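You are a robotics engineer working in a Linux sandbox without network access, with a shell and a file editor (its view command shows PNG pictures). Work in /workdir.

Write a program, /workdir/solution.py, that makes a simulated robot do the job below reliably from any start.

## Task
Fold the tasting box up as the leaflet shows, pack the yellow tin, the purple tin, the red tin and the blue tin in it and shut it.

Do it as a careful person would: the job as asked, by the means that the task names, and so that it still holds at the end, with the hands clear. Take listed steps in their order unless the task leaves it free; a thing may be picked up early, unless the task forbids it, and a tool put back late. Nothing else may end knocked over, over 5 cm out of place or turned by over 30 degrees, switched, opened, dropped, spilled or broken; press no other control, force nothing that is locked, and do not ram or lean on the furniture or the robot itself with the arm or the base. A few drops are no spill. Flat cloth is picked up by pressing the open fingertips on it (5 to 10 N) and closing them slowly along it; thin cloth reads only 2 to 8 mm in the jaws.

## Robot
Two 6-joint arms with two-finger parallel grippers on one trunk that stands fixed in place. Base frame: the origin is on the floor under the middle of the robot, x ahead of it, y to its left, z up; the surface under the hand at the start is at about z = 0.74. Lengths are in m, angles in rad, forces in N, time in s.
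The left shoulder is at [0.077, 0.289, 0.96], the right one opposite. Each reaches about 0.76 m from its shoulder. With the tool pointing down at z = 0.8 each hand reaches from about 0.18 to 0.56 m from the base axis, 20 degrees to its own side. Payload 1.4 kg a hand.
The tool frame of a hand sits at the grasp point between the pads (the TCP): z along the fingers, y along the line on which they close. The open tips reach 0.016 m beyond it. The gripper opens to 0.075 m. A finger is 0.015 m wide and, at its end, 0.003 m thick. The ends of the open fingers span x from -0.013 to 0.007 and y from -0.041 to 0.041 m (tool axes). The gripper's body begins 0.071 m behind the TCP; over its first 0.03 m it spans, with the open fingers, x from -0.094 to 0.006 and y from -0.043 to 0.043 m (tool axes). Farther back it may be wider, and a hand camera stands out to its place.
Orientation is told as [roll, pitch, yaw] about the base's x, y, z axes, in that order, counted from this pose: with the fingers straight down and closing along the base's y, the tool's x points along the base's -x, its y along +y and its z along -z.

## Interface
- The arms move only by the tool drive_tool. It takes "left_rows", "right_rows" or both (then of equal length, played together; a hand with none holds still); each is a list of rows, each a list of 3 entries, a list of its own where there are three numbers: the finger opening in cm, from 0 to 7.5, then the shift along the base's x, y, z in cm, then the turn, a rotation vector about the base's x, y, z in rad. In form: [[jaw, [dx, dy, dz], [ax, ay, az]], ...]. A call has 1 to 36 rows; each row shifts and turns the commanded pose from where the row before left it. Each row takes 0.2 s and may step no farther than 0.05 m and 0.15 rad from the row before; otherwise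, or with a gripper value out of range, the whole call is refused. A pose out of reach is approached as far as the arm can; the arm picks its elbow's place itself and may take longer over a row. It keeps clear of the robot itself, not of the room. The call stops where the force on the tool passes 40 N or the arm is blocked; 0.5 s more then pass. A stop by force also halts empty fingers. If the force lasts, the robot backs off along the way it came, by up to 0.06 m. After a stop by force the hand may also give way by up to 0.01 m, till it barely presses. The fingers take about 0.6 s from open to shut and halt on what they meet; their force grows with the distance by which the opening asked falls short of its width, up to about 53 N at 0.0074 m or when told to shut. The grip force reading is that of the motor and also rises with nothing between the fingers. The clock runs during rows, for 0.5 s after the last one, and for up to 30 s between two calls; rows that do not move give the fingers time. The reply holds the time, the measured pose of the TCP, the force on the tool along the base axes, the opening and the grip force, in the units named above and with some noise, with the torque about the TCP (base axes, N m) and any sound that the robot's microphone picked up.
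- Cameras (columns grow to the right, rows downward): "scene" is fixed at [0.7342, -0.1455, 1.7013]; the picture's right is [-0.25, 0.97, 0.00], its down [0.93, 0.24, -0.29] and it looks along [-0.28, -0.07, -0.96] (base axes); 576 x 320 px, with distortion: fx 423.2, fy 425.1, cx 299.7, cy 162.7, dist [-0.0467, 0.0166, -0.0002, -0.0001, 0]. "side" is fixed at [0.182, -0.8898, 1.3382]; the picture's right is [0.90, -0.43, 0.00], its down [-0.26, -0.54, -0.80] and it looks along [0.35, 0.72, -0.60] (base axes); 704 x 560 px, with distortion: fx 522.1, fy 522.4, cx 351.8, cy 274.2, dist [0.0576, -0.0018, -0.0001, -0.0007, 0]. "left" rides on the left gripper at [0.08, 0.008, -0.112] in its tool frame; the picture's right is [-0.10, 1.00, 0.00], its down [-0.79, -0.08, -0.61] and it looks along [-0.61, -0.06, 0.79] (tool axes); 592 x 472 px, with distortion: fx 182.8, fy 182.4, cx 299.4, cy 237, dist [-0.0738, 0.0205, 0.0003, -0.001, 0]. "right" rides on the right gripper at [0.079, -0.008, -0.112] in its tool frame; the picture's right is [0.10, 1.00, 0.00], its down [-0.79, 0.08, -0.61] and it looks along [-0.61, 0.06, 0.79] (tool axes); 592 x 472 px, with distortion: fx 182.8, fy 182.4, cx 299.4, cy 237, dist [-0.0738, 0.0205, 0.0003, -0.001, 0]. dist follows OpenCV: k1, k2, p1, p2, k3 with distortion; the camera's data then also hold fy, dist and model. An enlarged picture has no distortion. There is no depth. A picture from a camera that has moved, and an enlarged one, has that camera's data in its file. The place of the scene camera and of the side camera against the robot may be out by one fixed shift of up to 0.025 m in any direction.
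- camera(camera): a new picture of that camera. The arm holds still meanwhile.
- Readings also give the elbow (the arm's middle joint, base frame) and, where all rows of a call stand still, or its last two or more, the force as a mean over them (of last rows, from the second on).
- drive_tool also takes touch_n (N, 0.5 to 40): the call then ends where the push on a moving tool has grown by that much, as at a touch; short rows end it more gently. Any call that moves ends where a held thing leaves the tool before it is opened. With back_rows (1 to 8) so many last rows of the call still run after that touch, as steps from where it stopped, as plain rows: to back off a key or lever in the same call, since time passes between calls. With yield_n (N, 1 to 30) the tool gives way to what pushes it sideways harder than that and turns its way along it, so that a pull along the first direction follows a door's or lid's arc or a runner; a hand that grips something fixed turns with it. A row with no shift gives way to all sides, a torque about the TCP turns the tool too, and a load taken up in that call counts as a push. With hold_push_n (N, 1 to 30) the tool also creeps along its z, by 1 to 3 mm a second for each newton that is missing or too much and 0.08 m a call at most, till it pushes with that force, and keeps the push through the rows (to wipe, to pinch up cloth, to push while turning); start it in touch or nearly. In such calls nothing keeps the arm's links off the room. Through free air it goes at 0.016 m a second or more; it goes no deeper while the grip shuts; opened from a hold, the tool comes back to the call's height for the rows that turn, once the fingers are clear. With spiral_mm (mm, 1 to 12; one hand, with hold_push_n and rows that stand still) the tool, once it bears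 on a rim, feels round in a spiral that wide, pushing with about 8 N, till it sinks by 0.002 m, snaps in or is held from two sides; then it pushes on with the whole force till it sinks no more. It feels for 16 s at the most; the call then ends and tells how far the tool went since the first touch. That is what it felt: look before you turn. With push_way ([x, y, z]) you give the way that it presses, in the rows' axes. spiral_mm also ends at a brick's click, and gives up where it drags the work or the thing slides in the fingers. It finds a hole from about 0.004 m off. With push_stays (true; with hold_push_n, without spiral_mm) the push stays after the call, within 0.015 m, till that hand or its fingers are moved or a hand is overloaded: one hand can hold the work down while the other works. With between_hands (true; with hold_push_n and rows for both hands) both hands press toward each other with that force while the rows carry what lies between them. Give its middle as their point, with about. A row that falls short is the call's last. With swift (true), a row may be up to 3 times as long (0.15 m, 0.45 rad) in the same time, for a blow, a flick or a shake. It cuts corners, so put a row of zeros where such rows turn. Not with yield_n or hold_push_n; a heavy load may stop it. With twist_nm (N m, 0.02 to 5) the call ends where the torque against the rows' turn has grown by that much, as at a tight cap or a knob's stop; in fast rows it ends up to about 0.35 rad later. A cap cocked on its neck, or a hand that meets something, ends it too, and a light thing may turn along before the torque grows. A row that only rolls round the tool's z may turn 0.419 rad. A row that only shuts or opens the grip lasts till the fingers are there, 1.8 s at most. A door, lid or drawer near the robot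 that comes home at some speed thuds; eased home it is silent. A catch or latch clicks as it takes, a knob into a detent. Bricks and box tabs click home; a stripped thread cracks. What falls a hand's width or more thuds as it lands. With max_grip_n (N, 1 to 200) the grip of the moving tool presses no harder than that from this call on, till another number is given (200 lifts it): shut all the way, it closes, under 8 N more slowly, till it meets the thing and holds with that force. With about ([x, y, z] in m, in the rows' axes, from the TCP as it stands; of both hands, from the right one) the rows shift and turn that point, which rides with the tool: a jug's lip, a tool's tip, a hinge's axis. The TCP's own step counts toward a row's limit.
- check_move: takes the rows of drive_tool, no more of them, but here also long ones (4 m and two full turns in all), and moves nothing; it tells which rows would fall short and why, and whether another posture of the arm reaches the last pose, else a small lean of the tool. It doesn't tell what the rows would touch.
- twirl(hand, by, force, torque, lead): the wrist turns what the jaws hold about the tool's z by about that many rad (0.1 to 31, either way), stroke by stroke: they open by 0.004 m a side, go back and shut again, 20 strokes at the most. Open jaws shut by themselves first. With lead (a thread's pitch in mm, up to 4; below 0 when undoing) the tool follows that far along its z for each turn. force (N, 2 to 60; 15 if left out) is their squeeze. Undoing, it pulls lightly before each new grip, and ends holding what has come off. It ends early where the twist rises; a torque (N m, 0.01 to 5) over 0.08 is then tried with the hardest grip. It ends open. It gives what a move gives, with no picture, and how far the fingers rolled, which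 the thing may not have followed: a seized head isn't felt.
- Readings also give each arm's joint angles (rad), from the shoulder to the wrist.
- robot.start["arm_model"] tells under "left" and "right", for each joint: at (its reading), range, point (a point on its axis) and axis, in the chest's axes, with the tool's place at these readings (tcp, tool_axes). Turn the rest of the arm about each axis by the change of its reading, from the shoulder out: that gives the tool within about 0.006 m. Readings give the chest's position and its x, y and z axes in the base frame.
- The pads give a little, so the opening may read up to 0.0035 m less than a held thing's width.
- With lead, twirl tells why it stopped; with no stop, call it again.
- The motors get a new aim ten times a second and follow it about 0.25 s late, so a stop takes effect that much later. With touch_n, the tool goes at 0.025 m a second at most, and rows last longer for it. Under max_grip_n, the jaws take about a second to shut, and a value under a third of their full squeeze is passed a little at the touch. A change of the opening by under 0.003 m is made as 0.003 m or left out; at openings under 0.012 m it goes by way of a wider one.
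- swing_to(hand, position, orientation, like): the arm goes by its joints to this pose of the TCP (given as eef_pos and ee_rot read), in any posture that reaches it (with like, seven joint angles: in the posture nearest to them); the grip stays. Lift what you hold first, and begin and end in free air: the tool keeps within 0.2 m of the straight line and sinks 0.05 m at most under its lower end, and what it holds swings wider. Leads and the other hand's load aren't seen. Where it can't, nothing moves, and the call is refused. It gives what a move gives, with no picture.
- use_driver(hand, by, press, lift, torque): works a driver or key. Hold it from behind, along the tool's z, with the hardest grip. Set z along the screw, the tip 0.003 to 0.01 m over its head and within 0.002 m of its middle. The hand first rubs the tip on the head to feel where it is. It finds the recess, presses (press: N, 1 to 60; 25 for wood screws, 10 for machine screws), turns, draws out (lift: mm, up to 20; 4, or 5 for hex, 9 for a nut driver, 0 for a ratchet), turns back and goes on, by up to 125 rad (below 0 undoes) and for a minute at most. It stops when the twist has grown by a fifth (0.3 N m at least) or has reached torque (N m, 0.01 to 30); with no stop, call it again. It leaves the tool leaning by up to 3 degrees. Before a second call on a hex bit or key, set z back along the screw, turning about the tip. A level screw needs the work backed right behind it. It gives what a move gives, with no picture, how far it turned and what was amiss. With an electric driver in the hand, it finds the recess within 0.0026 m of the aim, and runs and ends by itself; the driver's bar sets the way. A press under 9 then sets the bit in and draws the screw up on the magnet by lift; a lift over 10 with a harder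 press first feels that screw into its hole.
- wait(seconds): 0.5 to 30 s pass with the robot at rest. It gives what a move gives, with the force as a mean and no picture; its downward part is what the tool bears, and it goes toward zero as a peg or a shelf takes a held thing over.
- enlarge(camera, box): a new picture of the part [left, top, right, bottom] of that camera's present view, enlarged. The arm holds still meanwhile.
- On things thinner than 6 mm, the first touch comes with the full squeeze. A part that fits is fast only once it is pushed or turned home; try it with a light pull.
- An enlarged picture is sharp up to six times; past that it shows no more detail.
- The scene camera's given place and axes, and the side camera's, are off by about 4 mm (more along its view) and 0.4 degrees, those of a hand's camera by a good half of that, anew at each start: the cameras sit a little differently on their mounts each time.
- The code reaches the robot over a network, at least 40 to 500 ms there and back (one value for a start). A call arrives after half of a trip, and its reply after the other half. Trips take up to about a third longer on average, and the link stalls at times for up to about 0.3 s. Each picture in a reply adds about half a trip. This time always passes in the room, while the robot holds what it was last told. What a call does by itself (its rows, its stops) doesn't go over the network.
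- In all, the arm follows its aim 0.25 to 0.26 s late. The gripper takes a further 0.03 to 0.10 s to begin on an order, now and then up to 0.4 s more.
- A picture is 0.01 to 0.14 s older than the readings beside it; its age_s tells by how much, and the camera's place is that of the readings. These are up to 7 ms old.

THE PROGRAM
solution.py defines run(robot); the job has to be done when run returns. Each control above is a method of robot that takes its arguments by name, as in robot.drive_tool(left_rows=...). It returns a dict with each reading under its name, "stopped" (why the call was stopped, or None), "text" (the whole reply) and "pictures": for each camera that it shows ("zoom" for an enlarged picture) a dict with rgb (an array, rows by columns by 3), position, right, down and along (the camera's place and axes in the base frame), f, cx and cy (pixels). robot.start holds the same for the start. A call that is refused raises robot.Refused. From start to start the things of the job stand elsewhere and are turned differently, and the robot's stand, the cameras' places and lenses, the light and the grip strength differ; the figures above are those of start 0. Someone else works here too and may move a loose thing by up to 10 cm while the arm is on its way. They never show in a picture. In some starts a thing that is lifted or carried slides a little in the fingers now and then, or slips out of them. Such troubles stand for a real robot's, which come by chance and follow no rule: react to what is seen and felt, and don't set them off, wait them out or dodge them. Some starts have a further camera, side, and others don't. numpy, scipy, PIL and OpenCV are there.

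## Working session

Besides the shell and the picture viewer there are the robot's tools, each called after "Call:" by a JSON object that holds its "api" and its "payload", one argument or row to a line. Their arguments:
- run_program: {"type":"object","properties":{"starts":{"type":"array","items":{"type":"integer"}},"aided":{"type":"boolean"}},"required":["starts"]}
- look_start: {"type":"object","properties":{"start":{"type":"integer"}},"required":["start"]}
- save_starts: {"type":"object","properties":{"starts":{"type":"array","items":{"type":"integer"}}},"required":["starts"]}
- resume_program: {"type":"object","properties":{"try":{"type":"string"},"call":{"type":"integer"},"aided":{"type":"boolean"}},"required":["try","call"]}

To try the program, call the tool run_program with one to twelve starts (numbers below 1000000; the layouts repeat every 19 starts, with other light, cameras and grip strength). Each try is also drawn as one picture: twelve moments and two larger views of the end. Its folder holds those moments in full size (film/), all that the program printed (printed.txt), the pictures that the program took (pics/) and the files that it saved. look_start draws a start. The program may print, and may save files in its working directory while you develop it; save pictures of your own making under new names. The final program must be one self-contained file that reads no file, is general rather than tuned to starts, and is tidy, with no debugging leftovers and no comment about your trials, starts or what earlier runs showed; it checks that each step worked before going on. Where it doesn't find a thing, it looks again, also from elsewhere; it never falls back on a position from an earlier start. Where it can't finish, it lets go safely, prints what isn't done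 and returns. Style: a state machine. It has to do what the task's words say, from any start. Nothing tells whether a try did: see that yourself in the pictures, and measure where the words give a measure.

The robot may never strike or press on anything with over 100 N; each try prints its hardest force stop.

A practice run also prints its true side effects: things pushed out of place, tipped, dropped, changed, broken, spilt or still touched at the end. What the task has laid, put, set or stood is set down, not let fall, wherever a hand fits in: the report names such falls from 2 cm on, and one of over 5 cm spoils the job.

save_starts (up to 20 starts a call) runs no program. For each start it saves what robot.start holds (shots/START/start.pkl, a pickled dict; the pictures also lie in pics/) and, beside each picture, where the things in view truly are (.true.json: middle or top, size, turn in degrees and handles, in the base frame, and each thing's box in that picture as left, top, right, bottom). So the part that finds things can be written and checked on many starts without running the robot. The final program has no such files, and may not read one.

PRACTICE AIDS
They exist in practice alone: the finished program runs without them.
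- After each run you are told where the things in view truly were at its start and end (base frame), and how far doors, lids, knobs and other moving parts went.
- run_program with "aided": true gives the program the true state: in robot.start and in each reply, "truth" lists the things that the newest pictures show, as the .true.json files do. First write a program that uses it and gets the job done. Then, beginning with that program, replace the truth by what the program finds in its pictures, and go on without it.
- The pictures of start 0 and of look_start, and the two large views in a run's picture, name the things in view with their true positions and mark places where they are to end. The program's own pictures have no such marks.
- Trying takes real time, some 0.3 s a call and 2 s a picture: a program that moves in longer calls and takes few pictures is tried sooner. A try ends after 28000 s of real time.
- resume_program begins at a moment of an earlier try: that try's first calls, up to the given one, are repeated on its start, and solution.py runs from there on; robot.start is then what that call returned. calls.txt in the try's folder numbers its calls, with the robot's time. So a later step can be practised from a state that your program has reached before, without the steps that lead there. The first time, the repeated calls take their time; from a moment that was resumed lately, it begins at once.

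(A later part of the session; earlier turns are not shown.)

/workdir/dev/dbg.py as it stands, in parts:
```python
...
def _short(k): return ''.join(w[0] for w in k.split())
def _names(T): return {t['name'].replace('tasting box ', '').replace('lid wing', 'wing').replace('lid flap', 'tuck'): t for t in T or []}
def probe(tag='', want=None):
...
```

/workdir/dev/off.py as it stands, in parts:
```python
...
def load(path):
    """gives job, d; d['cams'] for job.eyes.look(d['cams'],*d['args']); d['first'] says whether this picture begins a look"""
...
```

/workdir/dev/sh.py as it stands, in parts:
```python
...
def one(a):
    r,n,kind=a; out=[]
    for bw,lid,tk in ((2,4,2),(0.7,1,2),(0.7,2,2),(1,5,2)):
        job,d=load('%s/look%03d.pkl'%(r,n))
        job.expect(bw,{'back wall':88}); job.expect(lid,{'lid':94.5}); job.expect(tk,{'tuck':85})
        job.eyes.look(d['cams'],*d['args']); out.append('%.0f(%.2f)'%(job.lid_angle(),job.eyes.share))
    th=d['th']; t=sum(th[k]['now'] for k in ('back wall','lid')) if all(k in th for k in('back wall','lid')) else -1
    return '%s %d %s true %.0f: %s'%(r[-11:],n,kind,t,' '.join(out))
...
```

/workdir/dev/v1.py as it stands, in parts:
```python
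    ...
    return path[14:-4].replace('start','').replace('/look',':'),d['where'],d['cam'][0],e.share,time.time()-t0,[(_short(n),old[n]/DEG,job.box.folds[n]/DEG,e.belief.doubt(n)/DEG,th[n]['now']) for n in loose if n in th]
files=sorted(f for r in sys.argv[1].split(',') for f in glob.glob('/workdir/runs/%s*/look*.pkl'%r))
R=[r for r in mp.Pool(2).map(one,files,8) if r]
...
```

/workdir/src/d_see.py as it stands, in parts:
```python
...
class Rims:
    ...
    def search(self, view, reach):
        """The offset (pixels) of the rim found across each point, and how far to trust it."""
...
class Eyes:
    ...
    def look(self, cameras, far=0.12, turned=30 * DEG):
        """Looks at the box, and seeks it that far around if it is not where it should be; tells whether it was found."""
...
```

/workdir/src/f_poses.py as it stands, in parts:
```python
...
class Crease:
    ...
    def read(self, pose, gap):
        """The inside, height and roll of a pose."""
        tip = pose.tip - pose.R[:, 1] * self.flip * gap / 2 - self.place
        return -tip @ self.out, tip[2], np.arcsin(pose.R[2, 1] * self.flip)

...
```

Call:
{"api": "resume_program", "payload": {
  "try": "076_start110",
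  "call": 251,
  "aided": true
}}

```text
start 110: the program ran to its end; ended at 555 s after 4 calls; force stops 0; side effects: tasting box is still touched; tasting box inner is still touched; picture: runs/078_start110/film.png
truly, at the start (base frame, m): tasting box middle [0.317, -0.237, 0.741], turned 170.0 degrees; tin middle [0.324, 0.054, 0.756], turned -176.0 degrees; tasting box inside top [0.317, -0.239, 0.743], turned 170.0 degrees; tin middle [0.405, 0.106, 0.756], turned -78.0 degrees; tin middle [0.423, 0.217, 0.756], turned 167.0 degrees; tin middle [0.442, -0.003, 0.756], turned 29.0 degrees; tasting box front wall middle [0.335, -0.132, 0.741], turned to -0.0 degrees (shut 90.0, open 0.0); tasting box left side middle [0.422, -0.255, 0.741], turned to -0.0 degrees (shut 90.0, open 0.0); tasting box right side middle [0.212, -0.22, 0.741], turned to -0.0 degrees (shut 90.0, open 0.0); tasting box wall top middle [0.34, -0.104, 0.741], turned to -0.0 degrees (shut 90.0, open 0.0); tasting box back wall middle [0.299, -0.343, 0.741], turned to -0.0 degrees (shut 90.0, open 0.0); tasting box left front ear middle [0.44, -0.149, 0.741], turned to -0.0 degrees (shut 90.0, open 0.0); tasting box right front ear middle [0.23, -0.114, 0.741], turned to -0.0 degrees (shut 90.0, open 0.0); tasting box inner wall middle [0.344, -0.076, 0.741], turned to 0.0 degrees (shut 90.0, open 0.0); tasting box left back ear middle [0.405, -0.36, 0.741], turned to 0.0 degrees (shut 90.0, open 0.0); tasting box right back ear middle [0.195, -0.324, 0.741], turned to 0.0 degrees (shut 90.0, open 0.0)
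truly, at the end (base frame, m): tasting box middle [0.352, -0.123, 0.741], turned 176.0 degrees; tin middle [0.255, 0.249, 0.756], turned -178.0 degrees; tasting box inside top [0.352, -0.125, 0.743], turned 176.0 degrees; tin middle [0.304, 0.174, 0.756], turned -76.0 degrees; tin middle [0.423, 0.217, 0.756], turned 167.0 degrees; tin middle [0.538, 0.186, 0.756], turned 55.0 degrees; tasting box inner wall middle [0.359, -0.036, 0.79], turned to 83.8 degrees (shut 90.0, open 0.0); tasting box wall top middle [0.361, -0.012, 0.785], turned to 38.5 degrees (shut 90.0, open 0.0); tasting box front wall middle [0.36, -0.027, 0.762], turned to 52.8 degrees (shut 90.0, open 0.0); tasting box right back ear middle [0.293, -0.2, 0.766], turned to 84.0 degrees (shut 90.0, open 0.0); tasting box right front ear middle [0.307, -0.04, 0.766], turned to 87.7 degrees (shut 90.0, open 0.0); tasting box left front ear middle [0.41, -0.048, 0.766], turned to 87.7 degrees (shut 90.0, open 0.0); tasting box back wall middle [0.344, -0.23, 0.742], turned to 0.0 degrees (shut 90.0, open 0.0); tasting box right side middle [0.271, -0.117, 0.767], turned to 90.4 degrees (shut 90.0, open 0.0); tasting box left back ear middle [0.4, -0.208, 0.766], turned to 83.9 degrees (shut 90.0, open 0.0); tasting box left side middle [0.434, -0.129, 0.767], turned to 90.4 degrees (shut 90.0, open 0.0)
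truly, parts that move: tasting box front wall turns from 90 (shut) to 0 (open) degrees: -0 at the start, -0 to 90.6 on the way, 52.8 at the end; tasting box left side turns from 90 (shut) to 0 (open) degrees: -0 at the start, -0 to 90.4 on the way, 90.4 at the end; tasting box right side turns from 90 (shut) to 0 (open) degrees: -0 at the start, -0 to 90.4 on the way, 90.4 at the end; tasting box wall top turns from 90 (shut) to 0 (open) degrees: -0 at the start, -0 to 62.5 on the way, 38.5 at the end; tasting box back wall turns from 90 (shut) to 0 (open) degrees: -0 at the start, -0 to -0 on the way, 0 at the end; tasting box left front ear turns from 90 (shut) to 0 (open) degrees: -0 at the start, -0 to 87.7 on the way, 87.7 at the end; tasting box right front ear turns from 90 (shut) to 0 (open) degrees: -0 at the start, -0 to 90 on the way, 87.7 at the end; tasting box inner wall turns from 90 (shut) to 0 (open) degrees: 0 at the start, 0 to 120.6 on the way, 83.8 at the end
iw=83.8 wt=38.5 fw=52.8 rbe=84.0 rfe=87.7 lfe=87.7 rs=90.4 lbe=83.9 ls=90.4 [0.352, -0.123, 0.741] 0
('left_eef_pos', [0.3572, -0.0453, 0.8082]) ('left_finger_gap', 0.0) ('left_grip_force', 44.0) ('left_wrist_force', [-1.0, -0.4, 23.0]) ('right_eef_pos', [0.3346, -0.1607, 0.7541]) ('right_finger_gap', 0.0) []
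```

Call:
{"api": "resume_program", "payload": {
  "try": "076_start110",
  "call": 232,
  "aided": true
}}

```text
start 110: the program ran to its end; ended at 507 s after 4 calls; force stops 0; side effects: tasting box is still touched; picture: runs/079_start110/film.png
truly, at the start (base frame, m): tasting box middle [0.317, -0.237, 0.741], turned 170.0 degrees; tin middle [0.324, 0.054, 0.756], turned -176.0 degrees; tasting box inside top [0.317, -0.239, 0.743], turned 170.0 degrees; tin middle [0.405, 0.106, 0.756], turned -78.0 degrees; tin middle [0.423, 0.217, 0.756], turned 167.0 degrees; tin middle [0.442, -0.003, 0.756], turned 29.0 degrees; tasting box front wall middle [0.335, -0.132, 0.741], turned to -0.0 degrees (shut 90.0, open 0.0); tasting box left side middle [0.422, -0.255, 0.741], turned to -0.0 degrees (shut 90.0, open 0.0); tasting box right side middle [0.212, -0.22, 0.741], turned to -0.0 degrees (shut 90.0, open 0.0); tasting box wall top middle [0.34, -0.104, 0.741], turned to -0.0 degrees (shut 90.0, open 0.0); tasting box back wall middle [0.299, -0.343, 0.741], turned to -0.0 degrees (shut 90.0, open 0.0); tasting box left front ear middle [0.44, -0.149, 0.741], turned to -0.0 degrees (shut 90.0, open 0.0); tasting box right front ear middle [0.23, -0.114, 0.741], turned to -0.0 degrees (shut 90.0, open 0.0); tasting box inner wall middle [0.344, -0.076, 0.741], turned to 0.0 degrees (shut 90.0, open 0.0); tasting box left back ear middle [0.405, -0.36, 0.741], turned to 0.0 degrees (shut 90.0, open 0.0); tasting box right back ear middle [0.195, -0.324, 0.741], turned to 0.0 degrees (shut 90.0, open 0.0)
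truly, at the end (base frame, m): tasting box middle [0.352, -0.123, 0.741], turned 176.0 degrees; tin middle [0.255, 0.249, 0.756], turned -178.0 degrees; tasting box inside top [0.352, -0.125, 0.743], turned 176.0 degrees; tin middle [0.304, 0.174, 0.756], turned -76.0 degrees; tin middle [0.423, 0.217, 0.756], turned 167.0 degrees; tin middle [0.538, 0.186, 0.756], turned 55.0 degrees; tasting box inner wall middle [0.365, 0.039, 0.748], turned to 15.4 degrees (shut 90.0, open 0.0); tasting box right back ear middle [0.291, -0.2, 0.768], turned to 84.0 degrees (shut 90.0, open 0.0); tasting box back wall middle [0.344, -0.229, 0.742], turned to 0.0 degrees (shut 90.0, open 0.0); tasting box wall top middle [0.363, 0.012, 0.742], turned to 0.2 degrees (shut 90.0, open 0.0); tasting box right side middle [0.269, -0.116, 0.767], turned to 86.1 degrees (shut 90.0, open 0.0); tasting box left back ear middle [0.401, -0.208, 0.768], turned to 83.9 degrees (shut 90.0, open 0.0); tasting box front wall middle [0.36, -0.016, 0.741], turned to -0.0 degrees (shut 90.0, open 0.0); tasting box left side middle [0.435, -0.129, 0.767], turned to 86.7 degrees (shut 90.0, open 0.0); tasting box right front ear middle [0.304, -0.037, 0.768], turned to 83.6 degrees (shut 90.0, open 0.0); tasting box left front ear middle [0.412, -0.046, 0.768], turned to 83.4 degrees (shut 90.0, open 0.0)
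truly, parts that move: tasting box front wall turns from 90 (shut) to 0 (open) degrees: -0 at the start, -0 to 0.1 on the way, -0 at the end; tasting box left side turns from 90 (shut) to 0 (open) degrees: -0 at the start, -0 to 146.7 on the way, 86.7 at the end; tasting box right side turns from 90 (shut) to 0 (open) degrees: -0 at the start, -0 to 159 on the way, 86.1 at the end; tasting box wall top turns from 90 (shut) to 0 (open) degrees: -0 at the start, -0.4 to 0.6 on the way, 0.2 at the end; tasting box back wall turns from 90 (shut) to 0 (open) degrees: -0 at the start, -0 to -0 on the way, 0 at the end; tasting box left front ear turns from 90 (shut) to 0 (open) degrees: -0 at the start, -24 to 141.6 on the way, 83.4 at the end; tasting box right front ear turns from 90 (shut) to 0 (open) degrees: -0 at the start, -72.1 to 146.1 on the way, 83.6 at the end; tasting box inner wall turns from 90 (shut) to 0 (open) degrees: 0 at the start, -0.1 to 15.9 on the way, 15.4 at the end
iw=15.4 rbe=84.0 rs=86.1 lbe=83.9 ls=86.7 rfe=83.6 lfe=83.4 [0.352, -0.123, 0.741] 0
('left_eef_pos', [0.3665, 0.084, 0.7538]) ('left_finger_gap', 0.0) ('left_grip_force', 43.7) ('left_wrist_force', [-2.4, 2.2, 5.9]) ('right_eef_pos', [0.334, -0.1605, 0.754]) ('right_finger_gap', 0.0) []
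```

```bash
cd /workdir; for d in runs/073_start* runs/070_start*; do echo $d $(awk '/== left_side/,/== back_ears/' $d/log.txt | grep -o ' ls=[0-9~/?-]*' | tr -d '\n') '|' $(awk '/== right_side/,/== left_side/' $d/log.txt | grep -o ' rs=[0-9~/?-]*' | tail -1) $(awk '/== left_side/,/== back_ears/' $d/log.txt | grep ' look' | tail -1 | cut -d' ' -f6-8); done
```

```text
runs/073_start44 ls=87~1/85 | rs=91~1/91 0.364 -0.070 86
runs/073_start48 ls=86~1/86 | rs=93~1/92 0.360 -0.091 86
runs/073_start49 ls=93~1/92 | rs=91~1/91 0.360 -0.081 88
runs/073_start50 ls=90~1/90 | rs=93~1/92 0.365 -0.082 83
runs/073_start51 ls=90~1/90 | rs=93~1/91 0.353 -0.091 88
runs/073_start52 ls=92~1/92 | rs=91~1/90 0.355 -0.084 82
runs/073_start53 ls=91~1/91 | rs=92~1/91 0.366 -0.090 85
runs/073_start54 ls=91~1/91 | rs=92~1/92 0.362 -0.067 92
runs/073_start55 ls=92~1/92 | rs=93~1/93 0.357 -0.069 82
runs/073_start56 ls=87~1/86 | rs=91~1/90 0.359 -0.099 86
runs/073_start59 ls=12~3/14 ls=93~1/93 | rs=90~1/89 0.336 -0.064 87
runs/073_start60 ls=15~3/15 ls=91~1/91 | rs=93~1/92 0.328 -0.078 86
runs/070_start38 ls=91~1/90 | rs=92~1/90 0.348 -0.078 85
runs/070_start39 ls=17~3/18 ls=87~1/87 | rs=88~1/87 0.350 -0.069 83
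runs/070_start40 ls=17~3/19 ls=91~1/91 | rs=92~1/91 0.330 -0.089 84
runs/070_start41 ls=88~1/88 | rs=93~1/92 0.343 -0.117 91
runs/070_start42 ls=87~1/86 | rs=91~1/90 0.359 -0.074 91
runs/070_start43 ls=89~1/88 | rs=90~1/89 0.358 -0.090 88
runs/070_start44 ls=87~1/86 | rs=88~1/81 0.359 -0.068 86
runs/070_start45 ls=90~1/90 | rs=92~1/91 0.370 -0.084 83
runs/070_start46 ls=87~1/86 | rs=91~1/90 0.387 -0.060 83
runs/070_start47 ls=91~1/90 | rs=90~1/89 0.349 -0.074 86
```

```bash
cd /workdir && cat > dev/tt.py <<'EOF'
# true angles through the looks of a stage: tt.py names from to RUNS...
import sys,glob,re,pickle
names=sys.argv[1].split(','); a,b=sys.argv[2:4]
short=lambda k:''.join(w[0] for w in k.replace('tasting box ','').replace('lid wing','wing').replace('lid flap','tuck').split())
for d in sorted(sum((glob.glob('/workdir/runs/%s*'%r.replace('_','_start')) for r in sys.argv[4:]),[])):
    L=open(d+'/log.txt').read(); m=re.search(r'== %s.*?(== %s|\Z)'%(a,b),L,re.S)
    if not m: continue
    out=[]
    for n,c in re.findall(r'  look(\d+) (\w+) ',m[0]):
        th={}
        for i in range(len(c)): th.update({short(t['name']):t.get('now') for t in pickle.load(open(d+'/look%03d.pkl'%(int(n)+i),'rb'))['truth'] or []})
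        out.append('/'.join('%.0f'%th[k] if th.get(k) is not None else '?' for k in names))
    print(d[-11:].replace('start',''),' '.join(out)[:190])
EOF
python3 dev/tt.py rs,ls back_ears seat_tabs 073 070 066
```

```text
/066_1 ?/? 92/89 92/86 92/86 86/86 ?/? 86/86 86/84 86/84 86/83 86/83 86/83 ?/? 86/83 86/83 86/86 86/86 86/90 ?/? ?/? ?/? ?/? 86/90 86/90 86/90
066_14 ?/? 90/89 90/86 90/86 86/86 ?/? 86/86 86/86 86/86 86/86 86/86 86/87 86/87
066_16 ?/? 93/90 93/86 93/86 86/86 ?/? ?/? 86/86 86/86 86/86 ?/? ?/? ?/? ?/? 92/86 86/86 86/86 86/90 86/90
066_17 ?/? 92/87 92/86 92/86 86/86 ?/? 86/86 86/84 86/84 86/84 86/84 87/84 ?/? 87/84 87/85 87/86 87/86
/066_2 ?/? 92/87 92/86 92/86 86/86 ?/? 86/86 86/84 86/84 ?/? ?/? ?/? ?/? 86/84 86/84 86/84 86/85 86/88 86/88 86/88 86/88
/066_3 ?/? ?/? 92/90 92/85 92/85 86/85 ?/? 86/85 86/86 86/86 86/86 86/86 86/91 86/91
/066_5 ?/? 92/87 92/86 92/86 86/86 ?/? 86/86 86/84 86/84 86/84 86/84 85/84 85/84 85/85 85/85
/066_6 ?/? 93/88 93/86 93/86 86/86 ?/? 86/86 86/83 86/83 86/83 86/83 86/83 86/83 86/86 86/86
/066_8 ?/? 92/91 92/85 92/85 86/85 ?/? ?/? 86/85 86/85 86/85 86/85 ?/? ?/? ?/? ?/? 86/85 86/88 86/88
/066_9 ?/? 93/87 93/86 93/86 86/86 ?/? 86/86 86/87 86/87 86/87 86/87 86/87 86/87
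070_38 ?/? 90/90 90/86 90/86 86/86 ?/? 86/86 86/85 86/85 86/85 86/85 86/85 86/85 86/91 86/91
070_39 ?/? 87/87 87/86 87/86 86/86 ?/? 86/86 86/85 86/85 86/85 86/85 86/87 86/87
070_40 ?/? 91/91 91/85 91/85 86/85 86/85 86/85 ?/? ?/? 86/85 86/85 86/85 86/85 86/85 86/85 86/85 85/85 85/85 85/92 85/92
070_41 ?/? ?/? 92/87 92/86 92/86 86/86 ?/? 86/85 86/86 86/86 86/86 86/86 86/86 86/86 ?/? ?/? 86/88 86/88 86/88
070_42 ?/? ?/? 90/86 90/86 90/86 86/86 ?/? ?/? 86/86 86/84 86/84 88/84 88/84 87/84 87/84 87/86 87/86
070_43 ?/? 89/88 89/86 89/86 86/86 ?/? ?/? 86/86 86/85 86/85 86/85 86/85 86/85 86/85 86/88 86/88
070_44 ?/? 81/86 81/86 81/86 82/86 ?/? 82/86 82/84 82/84 82/84 82/84 82/87 82/87
070_45 ?/? 91/90 91/86 91/86 86/86 ?/? ?/? ?/? 86/86 86/84 86/84 86/85 86/85 86/85 86/85 86/85 86/85 86/91 86/91
070_46 ?/? 90/86 90/86 90/86 86/86 ?/? ?/? 86/86 86/86 86/86 86/85 86/85 86/85 86/85 86/85 ?/? ?/? 86/85 86/86 86/86
070_47 ?/? 89/90 89/85 89/85 86/85 ?/? 86/85 86/86 86/86 86/86 86/86 86/86 86/86 86/91 86/91
073_44 ?/? 91/85 91/86 91/86 86/86 ?/? 86/86 86/85 86/85 86/85 86/85 86/85 ?/? 86/85 86/85 86/85
073_48 ?/? 92/86 92/86 92/86 86/86 ?/? 86/86 86/85 86/85 86/84 86/84 86/84 86/84 86/84 86/84 86/86 86/86
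073_49 ?/? 91/92 90/85 90/85 86/85 ?/? 86/85 86/86 86/86 86/86 86/86 86/86 86/86 86/92 86/92
073_50 ?/? 92/90 92/86 92/86 86/86 ?/? 86/86 86/84 86/84 86/84 86/84 86/84 86/84 87/84 87/84 87/90 87/90
073_51 ?/? 91/90 91/86 91/86 86/86 ?/? ?/? 86/86 86/86 86/86 86/86 86/86 86/86 86/86 86/91 86/91
073_52 ?/? ?/? 90/92 90/86 90/86 85/86 ?/? 85/86 85/86 85/86 85/86 85/86 86/86 86/86 86/86 86/86 86/92 86/92
073_53 ?/? 91/91 91/85 91/85 86/85 ?/? 86/85 86/85 86/85 86/86 86/86 86/86 86/86 86/86 86/86 86/91 86/91 86/91 86/91
073_54 ?/? 92/91 92/86 92/86 86/86 ?/? ?/? 86/86 86/86 86/86 86/86 86/86 86/86 86/86 86/91 86/91
073_55 ?/? 93/92 93/86 93/86 86/86 86/86 86/86 ?/? 86/86 86/81 86/81 87/81 87/81 87/81 87/81 87/92 87/92
073_56 ?/? 90/86 90/86 90/86 86/86 ?/? ?/? 86/86 86/86 86/86 86/86 86/86 87/86 87/86 87/86 87/86 87/87 87/87
073_59 ?/? 89/93 89/85 89/85 85/85 85/85 86/85 ?/? 86/85 86/85 86/85 87/85 87/85 86/85 86/85 85/85 85/85 85/92 85/92
073_60 ?/? 92/91 92/85 92/85 85/85 85/85 86/85 ?/? 86/85 86/84 86/84 86/84 86/84 86/84 86/84 86/88 86/88
```

Call:
{"api": "resume_program", "payload": {
  "try": "076_start110",
  "call": 233,
  "aided": true
}}

```text
start 110: the program ran to its end; ended at 516 s after 4 calls; force stops 0; side effects: tasting box is still touched; tasting box inner is still touched; picture: runs/080_start110/film.png
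truly, at the start (base frame, m): tasting box middle [0.317, -0.237, 0.741], turned 170.0 degrees; tin middle [0.324, 0.054, 0.756], turned -176.0 degrees; tasting box inside top [0.317, -0.239, 0.743], turned 170.0 degrees; tin middle [0.405, 0.106, 0.756], turned -78.0 degrees; tin middle [0.423, 0.217, 0.756], turned 167.0 degrees; tin middle [0.442, -0.003, 0.756], turned 29.0 degrees; tasting box front wall middle [0.335, -0.132, 0.741], turned to -0.0 degrees (shut 90.0, open 0.0); tasting box left side middle [0.422, -0.255, 0.741], turned to -0.0 degrees (shut 90.0, open 0.0); tasting box right side middle [0.212, -0.22, 0.741], turned to -0.0 degrees (shut 90.0, open 0.0); tasting box wall top middle [0.34, -0.104, 0.741], turned to -0.0 degrees (shut 90.0, open 0.0); tasting box back wall middle [0.299, -0.343, 0.741], turned to -0.0 degrees (shut 90.0, open 0.0); tasting box left front ear middle [0.44, -0.149, 0.741], turned to -0.0 degrees (shut 90.0, open 0.0); tasting box right front ear middle [0.23, -0.114, 0.741], turned to -0.0 degrees (shut 90.0, open 0.0); tasting box inner wall middle [0.344, -0.076, 0.741], turned to 0.0 degrees (shut 90.0, open 0.0); tasting box left back ear middle [0.405, -0.36, 0.741], turned to 0.0 degrees (shut 90.0, open 0.0); tasting box right back ear middle [0.195, -0.324, 0.741], turned to 0.0 degrees (shut 90.0, open 0.0)
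truly, at the end (base frame, m): tasting box middle [0.352, -0.123, 0.741], turned 176.0 degrees; tin middle [0.255, 0.249, 0.756], turned -178.0 degrees; tasting box inside top [0.352, -0.125, 0.743], turned 176.0 degrees; tin middle [0.304, 0.174, 0.756], turned -76.0 degrees; tin middle [0.423, 0.217, 0.756], turned 167.0 degrees; tin middle [0.538, 0.186, 0.756], turned 55.0 degrees; tasting box inner wall middle [0.357, -0.06, 0.775], turned to 85.6 degrees (shut 90.0, open 0.0); tasting box front wall middle [0.359, -0.041, 0.767], turned to 87.8 degrees (shut 90.0, open 0.0); tasting box wall top middle [0.358, -0.043, 0.793], turned to 61.4 degrees (shut 90.0, open 0.0); tasting box right front ear middle [0.305, -0.041, 0.768], turned to 89.4 degrees (shut 90.0, open 0.0); tasting box left front ear middle [0.412, -0.049, 0.768], turned to 89.4 degrees (shut 90.0, open 0.0); tasting box right back ear middle [0.291, -0.2, 0.768], turned to 84.0 degrees (shut 90.0, open 0.0); tasting box back wall middle [0.344, -0.23, 0.741], turned to 0.0 degrees (shut 90.0, open 0.0); tasting box right side middle [0.269, -0.117, 0.767], turned to 86.8 degrees (shut 90.0, open 0.0); tasting box left back ear middle [0.401, -0.208, 0.768], turned to 83.9 degrees (shut 90.0, open 0.0); tasting box left side middle [0.435, -0.13, 0.767], turned to 86.8 degrees (shut 90.0, open 0.0)
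truly, parts that move: tasting box front wall turns from 90 (shut) to 0 (open) degrees: -0 at the start, -0 to 87.9 on the way, 87.8 at the end; tasting box left side turns from 90 (shut) to 0 (open) degrees: -0 at the start, -0 to 86.8 on the way, 86.8 at the end; tasting box right side turns from 90 (shut) to 0 (open) degrees: -0 at the start, -0 to 86.8 on the way, 86.8 at the end; tasting box wall top turns from 90 (shut) to 0 (open) degrees: -0 at the start, -0 to 61.6 on the way, 61.4 at the end; tasting box back wall turns from 90 (shut) to 0 (open) degrees: -0 at the start, -0 to -0 on the way, 0 at the end; tasting box left front ear turns from 90 (shut) to 0 (open) degrees: -0 at the start, -0 to 89.4 on the way, 89.4 at the end; tasting box right front ear turns from 90 (shut) to 0 (open) degrees: -0 at the start, -0 to 89.4 on the way, 89.4 at the end; tasting box inner wall turns from 90 (shut) to 0 (open) degrees: 0 at the start, 0 to 85.6 on the way, 85.6 at the end
iw=85.6 fw=87.8 wt=61.5 rfe=89.4 lfe=89.4 rbe=84.0 rs=86.8 lbe=83.9 ls=86.8 [0.352, -0.123, 0.741] 0
('left_eef_pos', [0.3568, -0.0547, 0.7707]) ('left_finger_gap', 0.0365) ('left_grip_force', 0.8) ('left_wrist_force', [-1.2, -0.5, 2.0]) ('right_eef_pos', [0.334, -0.1605, 0.754]) ('right_finger_gap', 0.0) []
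```

```bash
cd /workdir && wc -l src/*.py && cat src/g_hands.py
```

```text
   426 src/a_arm.py
   138 src/b_model.py
   504 src/d_see.py
    64 src/e_room.py
   202 src/f_poses.py
   348 src/g_hands.py
   419 src/h_folds.py
   245 src/i_job.py
  2346 total


# ---------------------------------------------------------------- getting about, and moving things

RESTS = {"left": Pose([0.27, 0.3, 0.92], DOWN), "right": Pose([0.3, -0.44, 0.92], DOWN)}
TIN_GRIP, FULL_GRIP, NARROW = 31, 200, 0.058
SLIDING = 0.35


class Hands:
    """Moves that all steps use."""

    def __init__(self, robot):
        self.body = Body(robot)
        self.left, self.right = self.body.arms
        self.eyes, self.berths, self.held = Eyes(self.body), {}, None
        self.tins = self.eyes.tins

    @property
    def box(self):
        return self.eyes.box

    @property
    def table(self):
        return self.eyes.table

    def expect(self, doubt, angles):
        """These creases should now stand at about these angles (degrees; None for where they were)."""
        for name, angle in angles.items():
            self.eyes.belief.expect(name, self.box.folds[name] / DEG if angle is None else angle, doubt)

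    def fold(self, name):
        return self.box.folds[name] / DEG

    def lid_angle(self):
        """How far the lid has come up from the table (degrees); at 180 it is shut."""
        return self.fold("back wall") + self.fold("lid")

    def see(self, arm, leeway=0.025):
        """Looks at the box from above and with a hand's camera; it has to be where it was."""
        before = self.box
        if not (self.eyes.look(["zoom", arm.name]) or self.eyes.look(["scene"])):
            raise Trouble("the box is not in sight")
        self.eyes.follow_tins()
        shift, yaw = before.distance(self.box)
        if shift > leeway or yaw > 8 * leeway:
            raise Trouble("the box has moved")

    def clearance(self, arm, pose, jaw, above=0.0):
        """The least distance from an arm at a pose to all else, without its parts that are lower than above."""
        balls, other = arm.balls(pose, jaw), self.body.other(arm)
        balls = balls[balls[:, 2] - balls[:, 3] > TABLE + above] if above else balls
        least = min(gap_between(balls, other.balls(other.aim, other.jaw)), gap_to_tins(balls, self.tins.values()),
                    0.02 * arm.ease(pose, jaw) + 0.015, (balls[:, 2] - balls[:, 3]).min() - TABLE)
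        return min(least, self.box.gap(balls), self.table.gap(balls).min()) if self.table else least

    def room(self, arm, poses, jaw):
        """How freely an arm takes some poses, with regard to the robot and the leaflet; ample from 1 on."""
        return min(arm.room(poses, jaw), *(self.table.gap(arm.balls(pose, jaw)).min() / 0.012 for pose in poses))

    def travel(self, arm, aim, jaw=None):
        """Queues the clearest of some ways to aim."""
        jaw = arm.jaw if jaw is None else jaw

        def way(lift):
            stops = [arm.aim] + [arm.eased(pose.shifted(lift * Z)) for pose in (arm.aim, aim) if lift] + [aim]
            return [pose for start, end in zip(stops, stops[1:]) for pose in arm.joint_path(start, end)]

        best = (np.inf, way(0))
        for lift in (0, 0.03, 0.06, 0.1, 0.15):
            if best[0] > lift / 10 and all(arm.margin(arm.eased(pose.shifted(lift * Z))) > 0 for pose in (arm.aim, aim)):
                poses = way(lift)
                cost = lift / 10 + sum(max(0, 1 - self.clearance(arm, pose, jaw) / 0.02) ** 2 for pose in poses[:-1])
                best = min(best, (cost, poses), key=lambda pair: pair[0])
        arm.follow(best[1], jaw).afloat = True
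        if arm.astray:
            arm.go(max_grip_n=FULL_GRIP)
        return arm

    def hover(self, arm, jaw=None):
        """Takes a hand over its end of the box."""
        self.travel(arm, fingertips(self.box, arm, (130 * arm.side, 0, 118), 13), jaw).go(max_grip_n=FULL_GRIP)

    def rest(self, arm):
        if max(arm.aim.distance(RESTS[arm.name])) > 0.01:
            self.travel(arm, RESTS[arm.name], OPEN).go(max_grip_n=FULL_GRIP)

    @staticmethod
    def land(arm, pose, press, point=TIP * Z):
        arm.to(pose, speed=0.016).to(push=-press * Z, point=point).go()

    @staticmethod
    def lift_off(arm):
        arm.to(push=0).to(arm.aim.back(0.02)).rise(0.06).go()

    def hold_down(self, arm, stage, press):
        pose = fingertips(self.box, arm, *HOLDS[stage])
        self.travel(arm, pose.shifted(0.09 * Z), 0).go(max_grip_n=FULL_GRIP)
        arm.to(pose.shifted(0.009 * Z), speed=0.08).go()
        self.land(arm, pose, press)
        miss = arm.now.tip - arm.aim.tip
        if miss[2] > 0.015:
            raise Trouble("the %s hand met something over the base" % arm.name)
        arm.by(miss * [0.5, 0.5, 0])

    def let_go(self):
        """Sets down what is held, and takes both hands off the work."""
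        for arm in self.body.arms:
            arm.relax()
        if self.held is not None:
            self.set_down()
        for arm in (self.right, self.left):
            try:
                arm.to(jaw=min(OPEN, arm.gap + 0.012), rows=4)
                if self.clearance(arm, arm.aim, arm.jaw) < 0.02:
                    away = np.clip(0.025 - gap_to_trunk(arm.hand(arm.aim, arm.jaw)), 0, 0.02) * X
                    arm.to(arm.eased(arm.aim.back(0.06).shifted(away)), speed=0.06)
                arm.go(max_grip_n=FULL_GRIP)
                self.rest(arm)
            except Trouble:
                arm.relax()

    # ------------------------------------------------------------ tins

    def holds_tin(self):
        return 0.028 < self.left.gap < 0.054 and self.left.grip > 8

    def set_down(self):
        """Takes the tin in the left hand back to where it stood."""
        left, over, self.held = self.left, self.held, None
        try:
            if self.holds_tin():
                left.rise(max(0, over.tip[2] - left.aim.tip[2])).swing(over).by(-0.06 * Z, speed=0.05)
                left.by(-0.012 * Z, speed=0.016).to(push=-3 * Z).go(carrying=True)
        except Trouble:
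            pass
        left.relax()

    def tin_yaw(self, colour, place, lean, jaw):
        """The merit and the yaw of the best hold round a tin at a place."""
        others = [each for name, each in self.tins.items() if name != colour]
        best = (-np.inf, 0.0)
        for yaw in np.array(sorted(range(-110, 111, 10), key=abs)) * DEG:
            pose, cost = tin_hold(self.left, place, yaw, lean), 0.05 * abs(yaw)
            merit = min(1, self.left.ease(pose, jaw), self.left.ease(pose.shifted(0.072 * Z), jaw)) if 1 - cost > best[0] else -np.inf
            if merit - cost > max(best[0], -1):
                balls = self.left.balls(pose, jaw)
                merit = min(merit, (self.table.gap(balls).min() - 0.005) / 0.012, gap_to_tins(balls, others) / 0.012,
                            self.box.gap(balls) / 0.011, ((balls[:, 2] - balls[:, 3]).min() - TABLE) / 0.008)
            best = max(best, (merit - cost, yaw))
        return best

    def plan_carry(self, colour, goal):
        """The merit of the best way to take a tin to a goal, with the hand's lean and its first and last yaw."""
        best = (-np.inf, 0.0, 0.0, 0.0)
        for lean in np.array(sorted(range(-30, 51, 5), key=abs)) * DEG:
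            cost = 0.3 * abs(lean)
            if 1 - cost > best[0]:
                there, last = self.tin_yaw(colour, goal, lean, NARROW)
                if there - cost > best[0]:
                    here, first = self.tin_yaw(colour, self.tins[colour], lean, 0.07)
                    best = max(best, (min(here, there) - cost, lean, first, last))
        return best

    def seek_tins(self, colours):
        """Looks for tins, from one place after another."""
        missing = set(colours)
        for place in (None, (0.3, 0.25), (0.42, 0.16), (0.34, 0.02), (0.24, 0.36), (0.46, 0.3), (0.36, -0.1)):
            if place:
                self.travel(self.left, self.left.eased(Pose([*place, 0.92], DOWN)), OPEN).go(max_grip_n=FULL_GRIP)
            for camera in ("scene", "left") if place else ("scene",):
                missing -= set(self.eyes.spot_tins(self.eyes.view(camera), missing))
                if not missing:
                    return
        raise Trouble("the %s tin is not in sight" % min(missing))

    def sight_tin(self, colour, grasp):
        """Looks at a tin from just over it and, as the trunk may hide it there, from farther out; tells whether it was seen."""
        left, farther = self.left, grasp.shifted(0.07 * (X + Z))
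        self.travel(left, grasp.shifted(0.072 * Z), OPEN).to(grasp.shifted(0.04 * Z)).stay(0.4).go(max_grip_n=FULL_GRIP)
        if self.eyes.spot_tins(self.eyes.view("left"), [colour], 0.4):
            return True
        if self.clearance(left, farther, OPEN) < 0.01:
            return False
        left.to(grasp.shifted(0.072 * Z)).to(farther).stay(0.4).go()
        seen = self.eyes.spot_tins(self.eyes.view("left"), [colour], 0.4)
        left.to(grasp.shifted(0.072 * Z)).to(grasp.shifted(0.04 * Z)).go()
        return bool(seen)

    def pick(self, colour, goal):
        """Takes a tin up; gives the hand's lean, its yaw at the goal, and how much higher it holds the tin than meant."""
        left = self.left
        for _ in range(4):
            if colour not in self.tins:
                self.seek_tins([colour])
            planned = self.tins[colour]
            merit, lean, first, last = self.plan_carry(colour, goal)
            if merit < -0.6:
                raise Trouble("the %s tin is out of reach" % colour)
            if not self.sight_tin(colour, tin_hold(left, planned, first, lean)):
                del self.tins[colour]
            elif np.linalg.norm(self.tins[colour] - planned) < 0.022:
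                grasp = tin_hold(left, self.tins[colour], first, lean)
                left.to(grasp.shifted(0.035 * Z), rows=2).to(grasp, jaw=0.07, speed=0.05).go()
                if (left.now.tip - grasp.tip)[2] < 0.009:
                    left.clamp(TIN_GRIP)
                    if self.holds_tin():
                        self.held = left.aim.shifted(0.072 * Z)
                        del self.tins[colour]
                        return lean, last, (left.now.tip - grasp.tip)[2]
                left.stay(0.6, jaw=OPEN).by(0.04 * Z)
            left.rise(0.03).go(max_grip_n=FULL_GRIP)
        raise Trouble("the %s tin could not be gripped" % colour)

    def carry(self, colour, goal):
        """Takes a tin to the place that goal gives, high enough to pass over the other tins and the walls."""
        left, packing = self.left, self.box.holds(goal())
        height = 0.048 if max(self.box.folds.values()) < 30 * DEG else 0.072
        lean, yaw, higher = self.pick(colour, goal())

        def over(rise):
            return tin_hold(left, goal(), yaw, lean).shifted((higher + rise) * Z)

        left.by(height * Z, speed=0.08).swing(over(height - 0.003))
        for _ in range(3):
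            left.stay(0.4).go(carrying=True)
            if packing and self.holds_tin():
                self.see(left, 0.03)
            left.to(over(height - 0.008), rows=2).to(over(0.009), speed=0.05).to(over(0), speed=0.016).to(push=-3 * Z)
            left.go(carrying=True)
            if not self.holds_tin():
                raise Trouble("the %s tin slipped" % colour)
            if (left.now.tip - left.aim.tip)[2] < 0.016:
                self.held, self.tins[colour] = None, goal()
                left.to(push=0, jaw=NARROW, rows=3).by(0.072 * Z, speed=0.07).go(max_grip_n=FULL_GRIP)
                self.eyes.spot_tins(self.eyes.view("left"), [colour], 0.8)
                return
            self.eyes.belief.moved(0.005)
            left.to(push=0).to(over(height - 0.003), speed=0.06)
        left.go(carrying=True)
        raise Trouble("something is in the way of the %s tin" % colour)

    def needed_room(self, stage):
        """Balls over all that the box and the left hand will sweep from a stage on."""
        stages = STAGES[STAGES.index(stage):]
        stops = [self.box] + [self.box.place(*self.berths[each]) for each in stages]
        balls = [self.left.balls(pose, gap) for each, box in zip(stages, stops[1:])
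                 for arm, gap, ways in stage_poses(self.body, box, each) if arm is self.left for way in ways for pose in way]
        for start, end in zip(stops, stops[1:]):
            for box in (start.toward(end, share) for share in np.linspace(0, 1, 2 + int(start.distance(end)[0] / 0.02))[1:]):
                outline = box.rims()
                balls += [np.pad(np.vstack([outline, (outline + box.centre) / 2]) * [1, 1, 0] + TABLE * Z, ((0, 0), (0, 1))),
                          self.left.balls(fingertips(box, self.left, (130, 0, 3), 25), 0)]
        return np.vstack(balls)

    def park(self, colour, needed):
        """Sets a tin down on the table where it is not in the way and can be taken again."""
        places = square_grid(0.2, 0.0125) + [0.41, 0.25, TABLE]
        reach = np.linalg.norm((places - self.left.root)[:, :2], axis=1)
        spare = [self.table.margin(places) - 0.045, self.table.gap(np.pad(places, ((0, 0), (0, 1)))) - 0.065, 0.58 - reach, reach - 0.19,
                 [gap_to_tins(needed, [place]) - 0.024 for place in places],
                 [self.box.gap(np.array([[*place, TIN_RADIUS]])) - 0.02 for place in places]]
        spare += [np.linalg.norm(places - each, axis=1) - 0.075 for name, each in self.tins.items() if name != colour]
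        costs = 0.15 * np.linalg.norm(places - self.tins[colour], axis=1) - np.minimum(np.min(spare, axis=0), 0.012) * 4
        best = (-np.inf, None)
        for _ in range(8):
            index = costs.argmin()
            if costs[index] < 0.12 and best[0] < 0.4:
                best = max(best, (self.plan_carry(colour, places[index])[0], index))
                costs[np.linalg.norm(places - places[index], axis=1) < 0.03] = np.inf
        if best[0] < -0.6:
            return False
        self.carry(colour, lambda: places[best[1]])
        return True

    def clear_tins(self, stage):
        """Parks the tins that are in the way of a stage or the later ones."""
        for _ in range(8):
            if len(self.tins) < len(TINS):
                self.seek_tins(set(TINS) - set(self.tins))
            needed = self.needed_room(stage)
            gaps = sorted((gap_to_tins(needed, [place]), colour) for colour, place in self.tins.items())
            if gaps[0][0] > 0.008:
                return
            self.rest(self.right)
            if not any(self.park(colour, needed) for gap, colour in gaps if gap <= 0.008):
                break
        raise Trouble("there is no room for the tins")

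    # ------------------------------------------------------------ the box as a whole

    def drag_track(self, arm, goal, spots):
        """The merit and the poses of the best fingertip track along which a hand can draw the box to a goal."""
        boxes, best = [self.box.toward(goal, share) for share in np.linspace(0, 1, 9)], (-np.inf, None)
        for rank, (u, v, lean) in enumerate((u, v, lean) for v in (0, -45) for lean in (10, 25, 40) for u in spots):
            track = [Pose.of_tip(box.at(u, v, 3), leaning(boxes[4], arm, lean)) for box in boxes]
            merit = min(1, arm.room([track[0].shifted(0.05 * Z)] + track[::4]), self.clearance(arm, track[0], 0, 0.015) / 0.01,
                        self.table.margin(np.array([track[0].tip, track[-1].tip])).min() / 0.02) - 0.02 * rank
            best = max(best, (merit, track), key=lambda pair: pair[0])
        return best

    def drag(self, goal):
        """Draws the box over the table under the fingertips of both hands, or of the right one where the left falls short."""
        left, right, press = self.left, self.right, 8
        self.travel(left, RESTS["left"].shifted(-0.08 * Y), 0).go(max_grip_n=FULL_GRIP)
        tracks = {right: self.drag_track(right, goal, (-170, -115, -230, -45))[1]}
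        self.travel(right, tracks[right][0].shifted(0.07 * Z), 0).go(max_grip_n=FULL_GRIP)
        merit, track = self.drag_track(left, goal, (115, 150, 50) if self.fold("inner wall") < 5 else (115, 50))
        if merit > 0.1:
            tracks[left] = track
            self.travel(left, track[0].shifted(0.07 * Z)).go()
        else:
            goal = goal.place(*goal.centre[:2], self.box.yaw)
            tracks[right] = self.drag_track(right, goal, (-45, -115, 0))[1]
        for arm, track in tracks.items():
            arm.to(track[0].shifted(0.07 * Z)).to(track[0].shifted(0.01 * Z), speed=0.08)
        self.body.go()
        for arm, track in tracks.items():
            arm.to(track[0], speed=0.016).to(push=-press * Z)
        self.body.go()
        rows = int(max(track[0].distance(track[1])[0] for track in tracks.values()) / 0.012) + 1
        for arm, track in tracks.items():
            miss, way = (arm.now.tip - track[0].tip) * [1, 1, 0], track[-1].tip - track[-2].tip
            pull = SLIDING * press * way / (np.linalg.norm(way) + 0.5 * MM)
            for pose in track[1:]:
                arm.to(pose.shifted(miss), push=pull - press * Z, rows=rows, speed=np.inf)
        self.eyes.belief.moved(0.008, 3 * DEG, (*goal.centre[:2], goal.yaw))
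        self.body.go()
        for _ in range(2):
            for arm in tracks:
                arm.to(push=arm.push + arm.shortfall(2) * [1, 1, 0], rows=3)
            self.body.go()
        for arm in tracks:
            arm.to(arm.now, push=-2 * Z, rows=3).to(push=0).rise(0.1)
        self.body.go()
        self.see(left if left in tracks else right, np.inf)

    def make_room(self, stage):
        """Brings the box to its berth for a stage, with the tins out of the way."""
        for attempt in range(5):
            self.clear_tins(stage)
            goal = self.box.place(*self.berths[stage])
            (shift, yaw), ease = self.box.distance(goal), stage_ease(self.body, self.table, self.box, stage)
            enough = min(0.6, stage_ease(self.body, self.table, goal, stage) - 0.2) - 0.15 * attempt
            if shift < 0.005 and yaw < 1.5 * DEG or ease > enough and shift < 0.016 + 0.003 * attempt and yaw < (4 + attempt) * DEG:
                return
            self.drag(goal)
        raise Trouble("the box could not be brought within reach")
```

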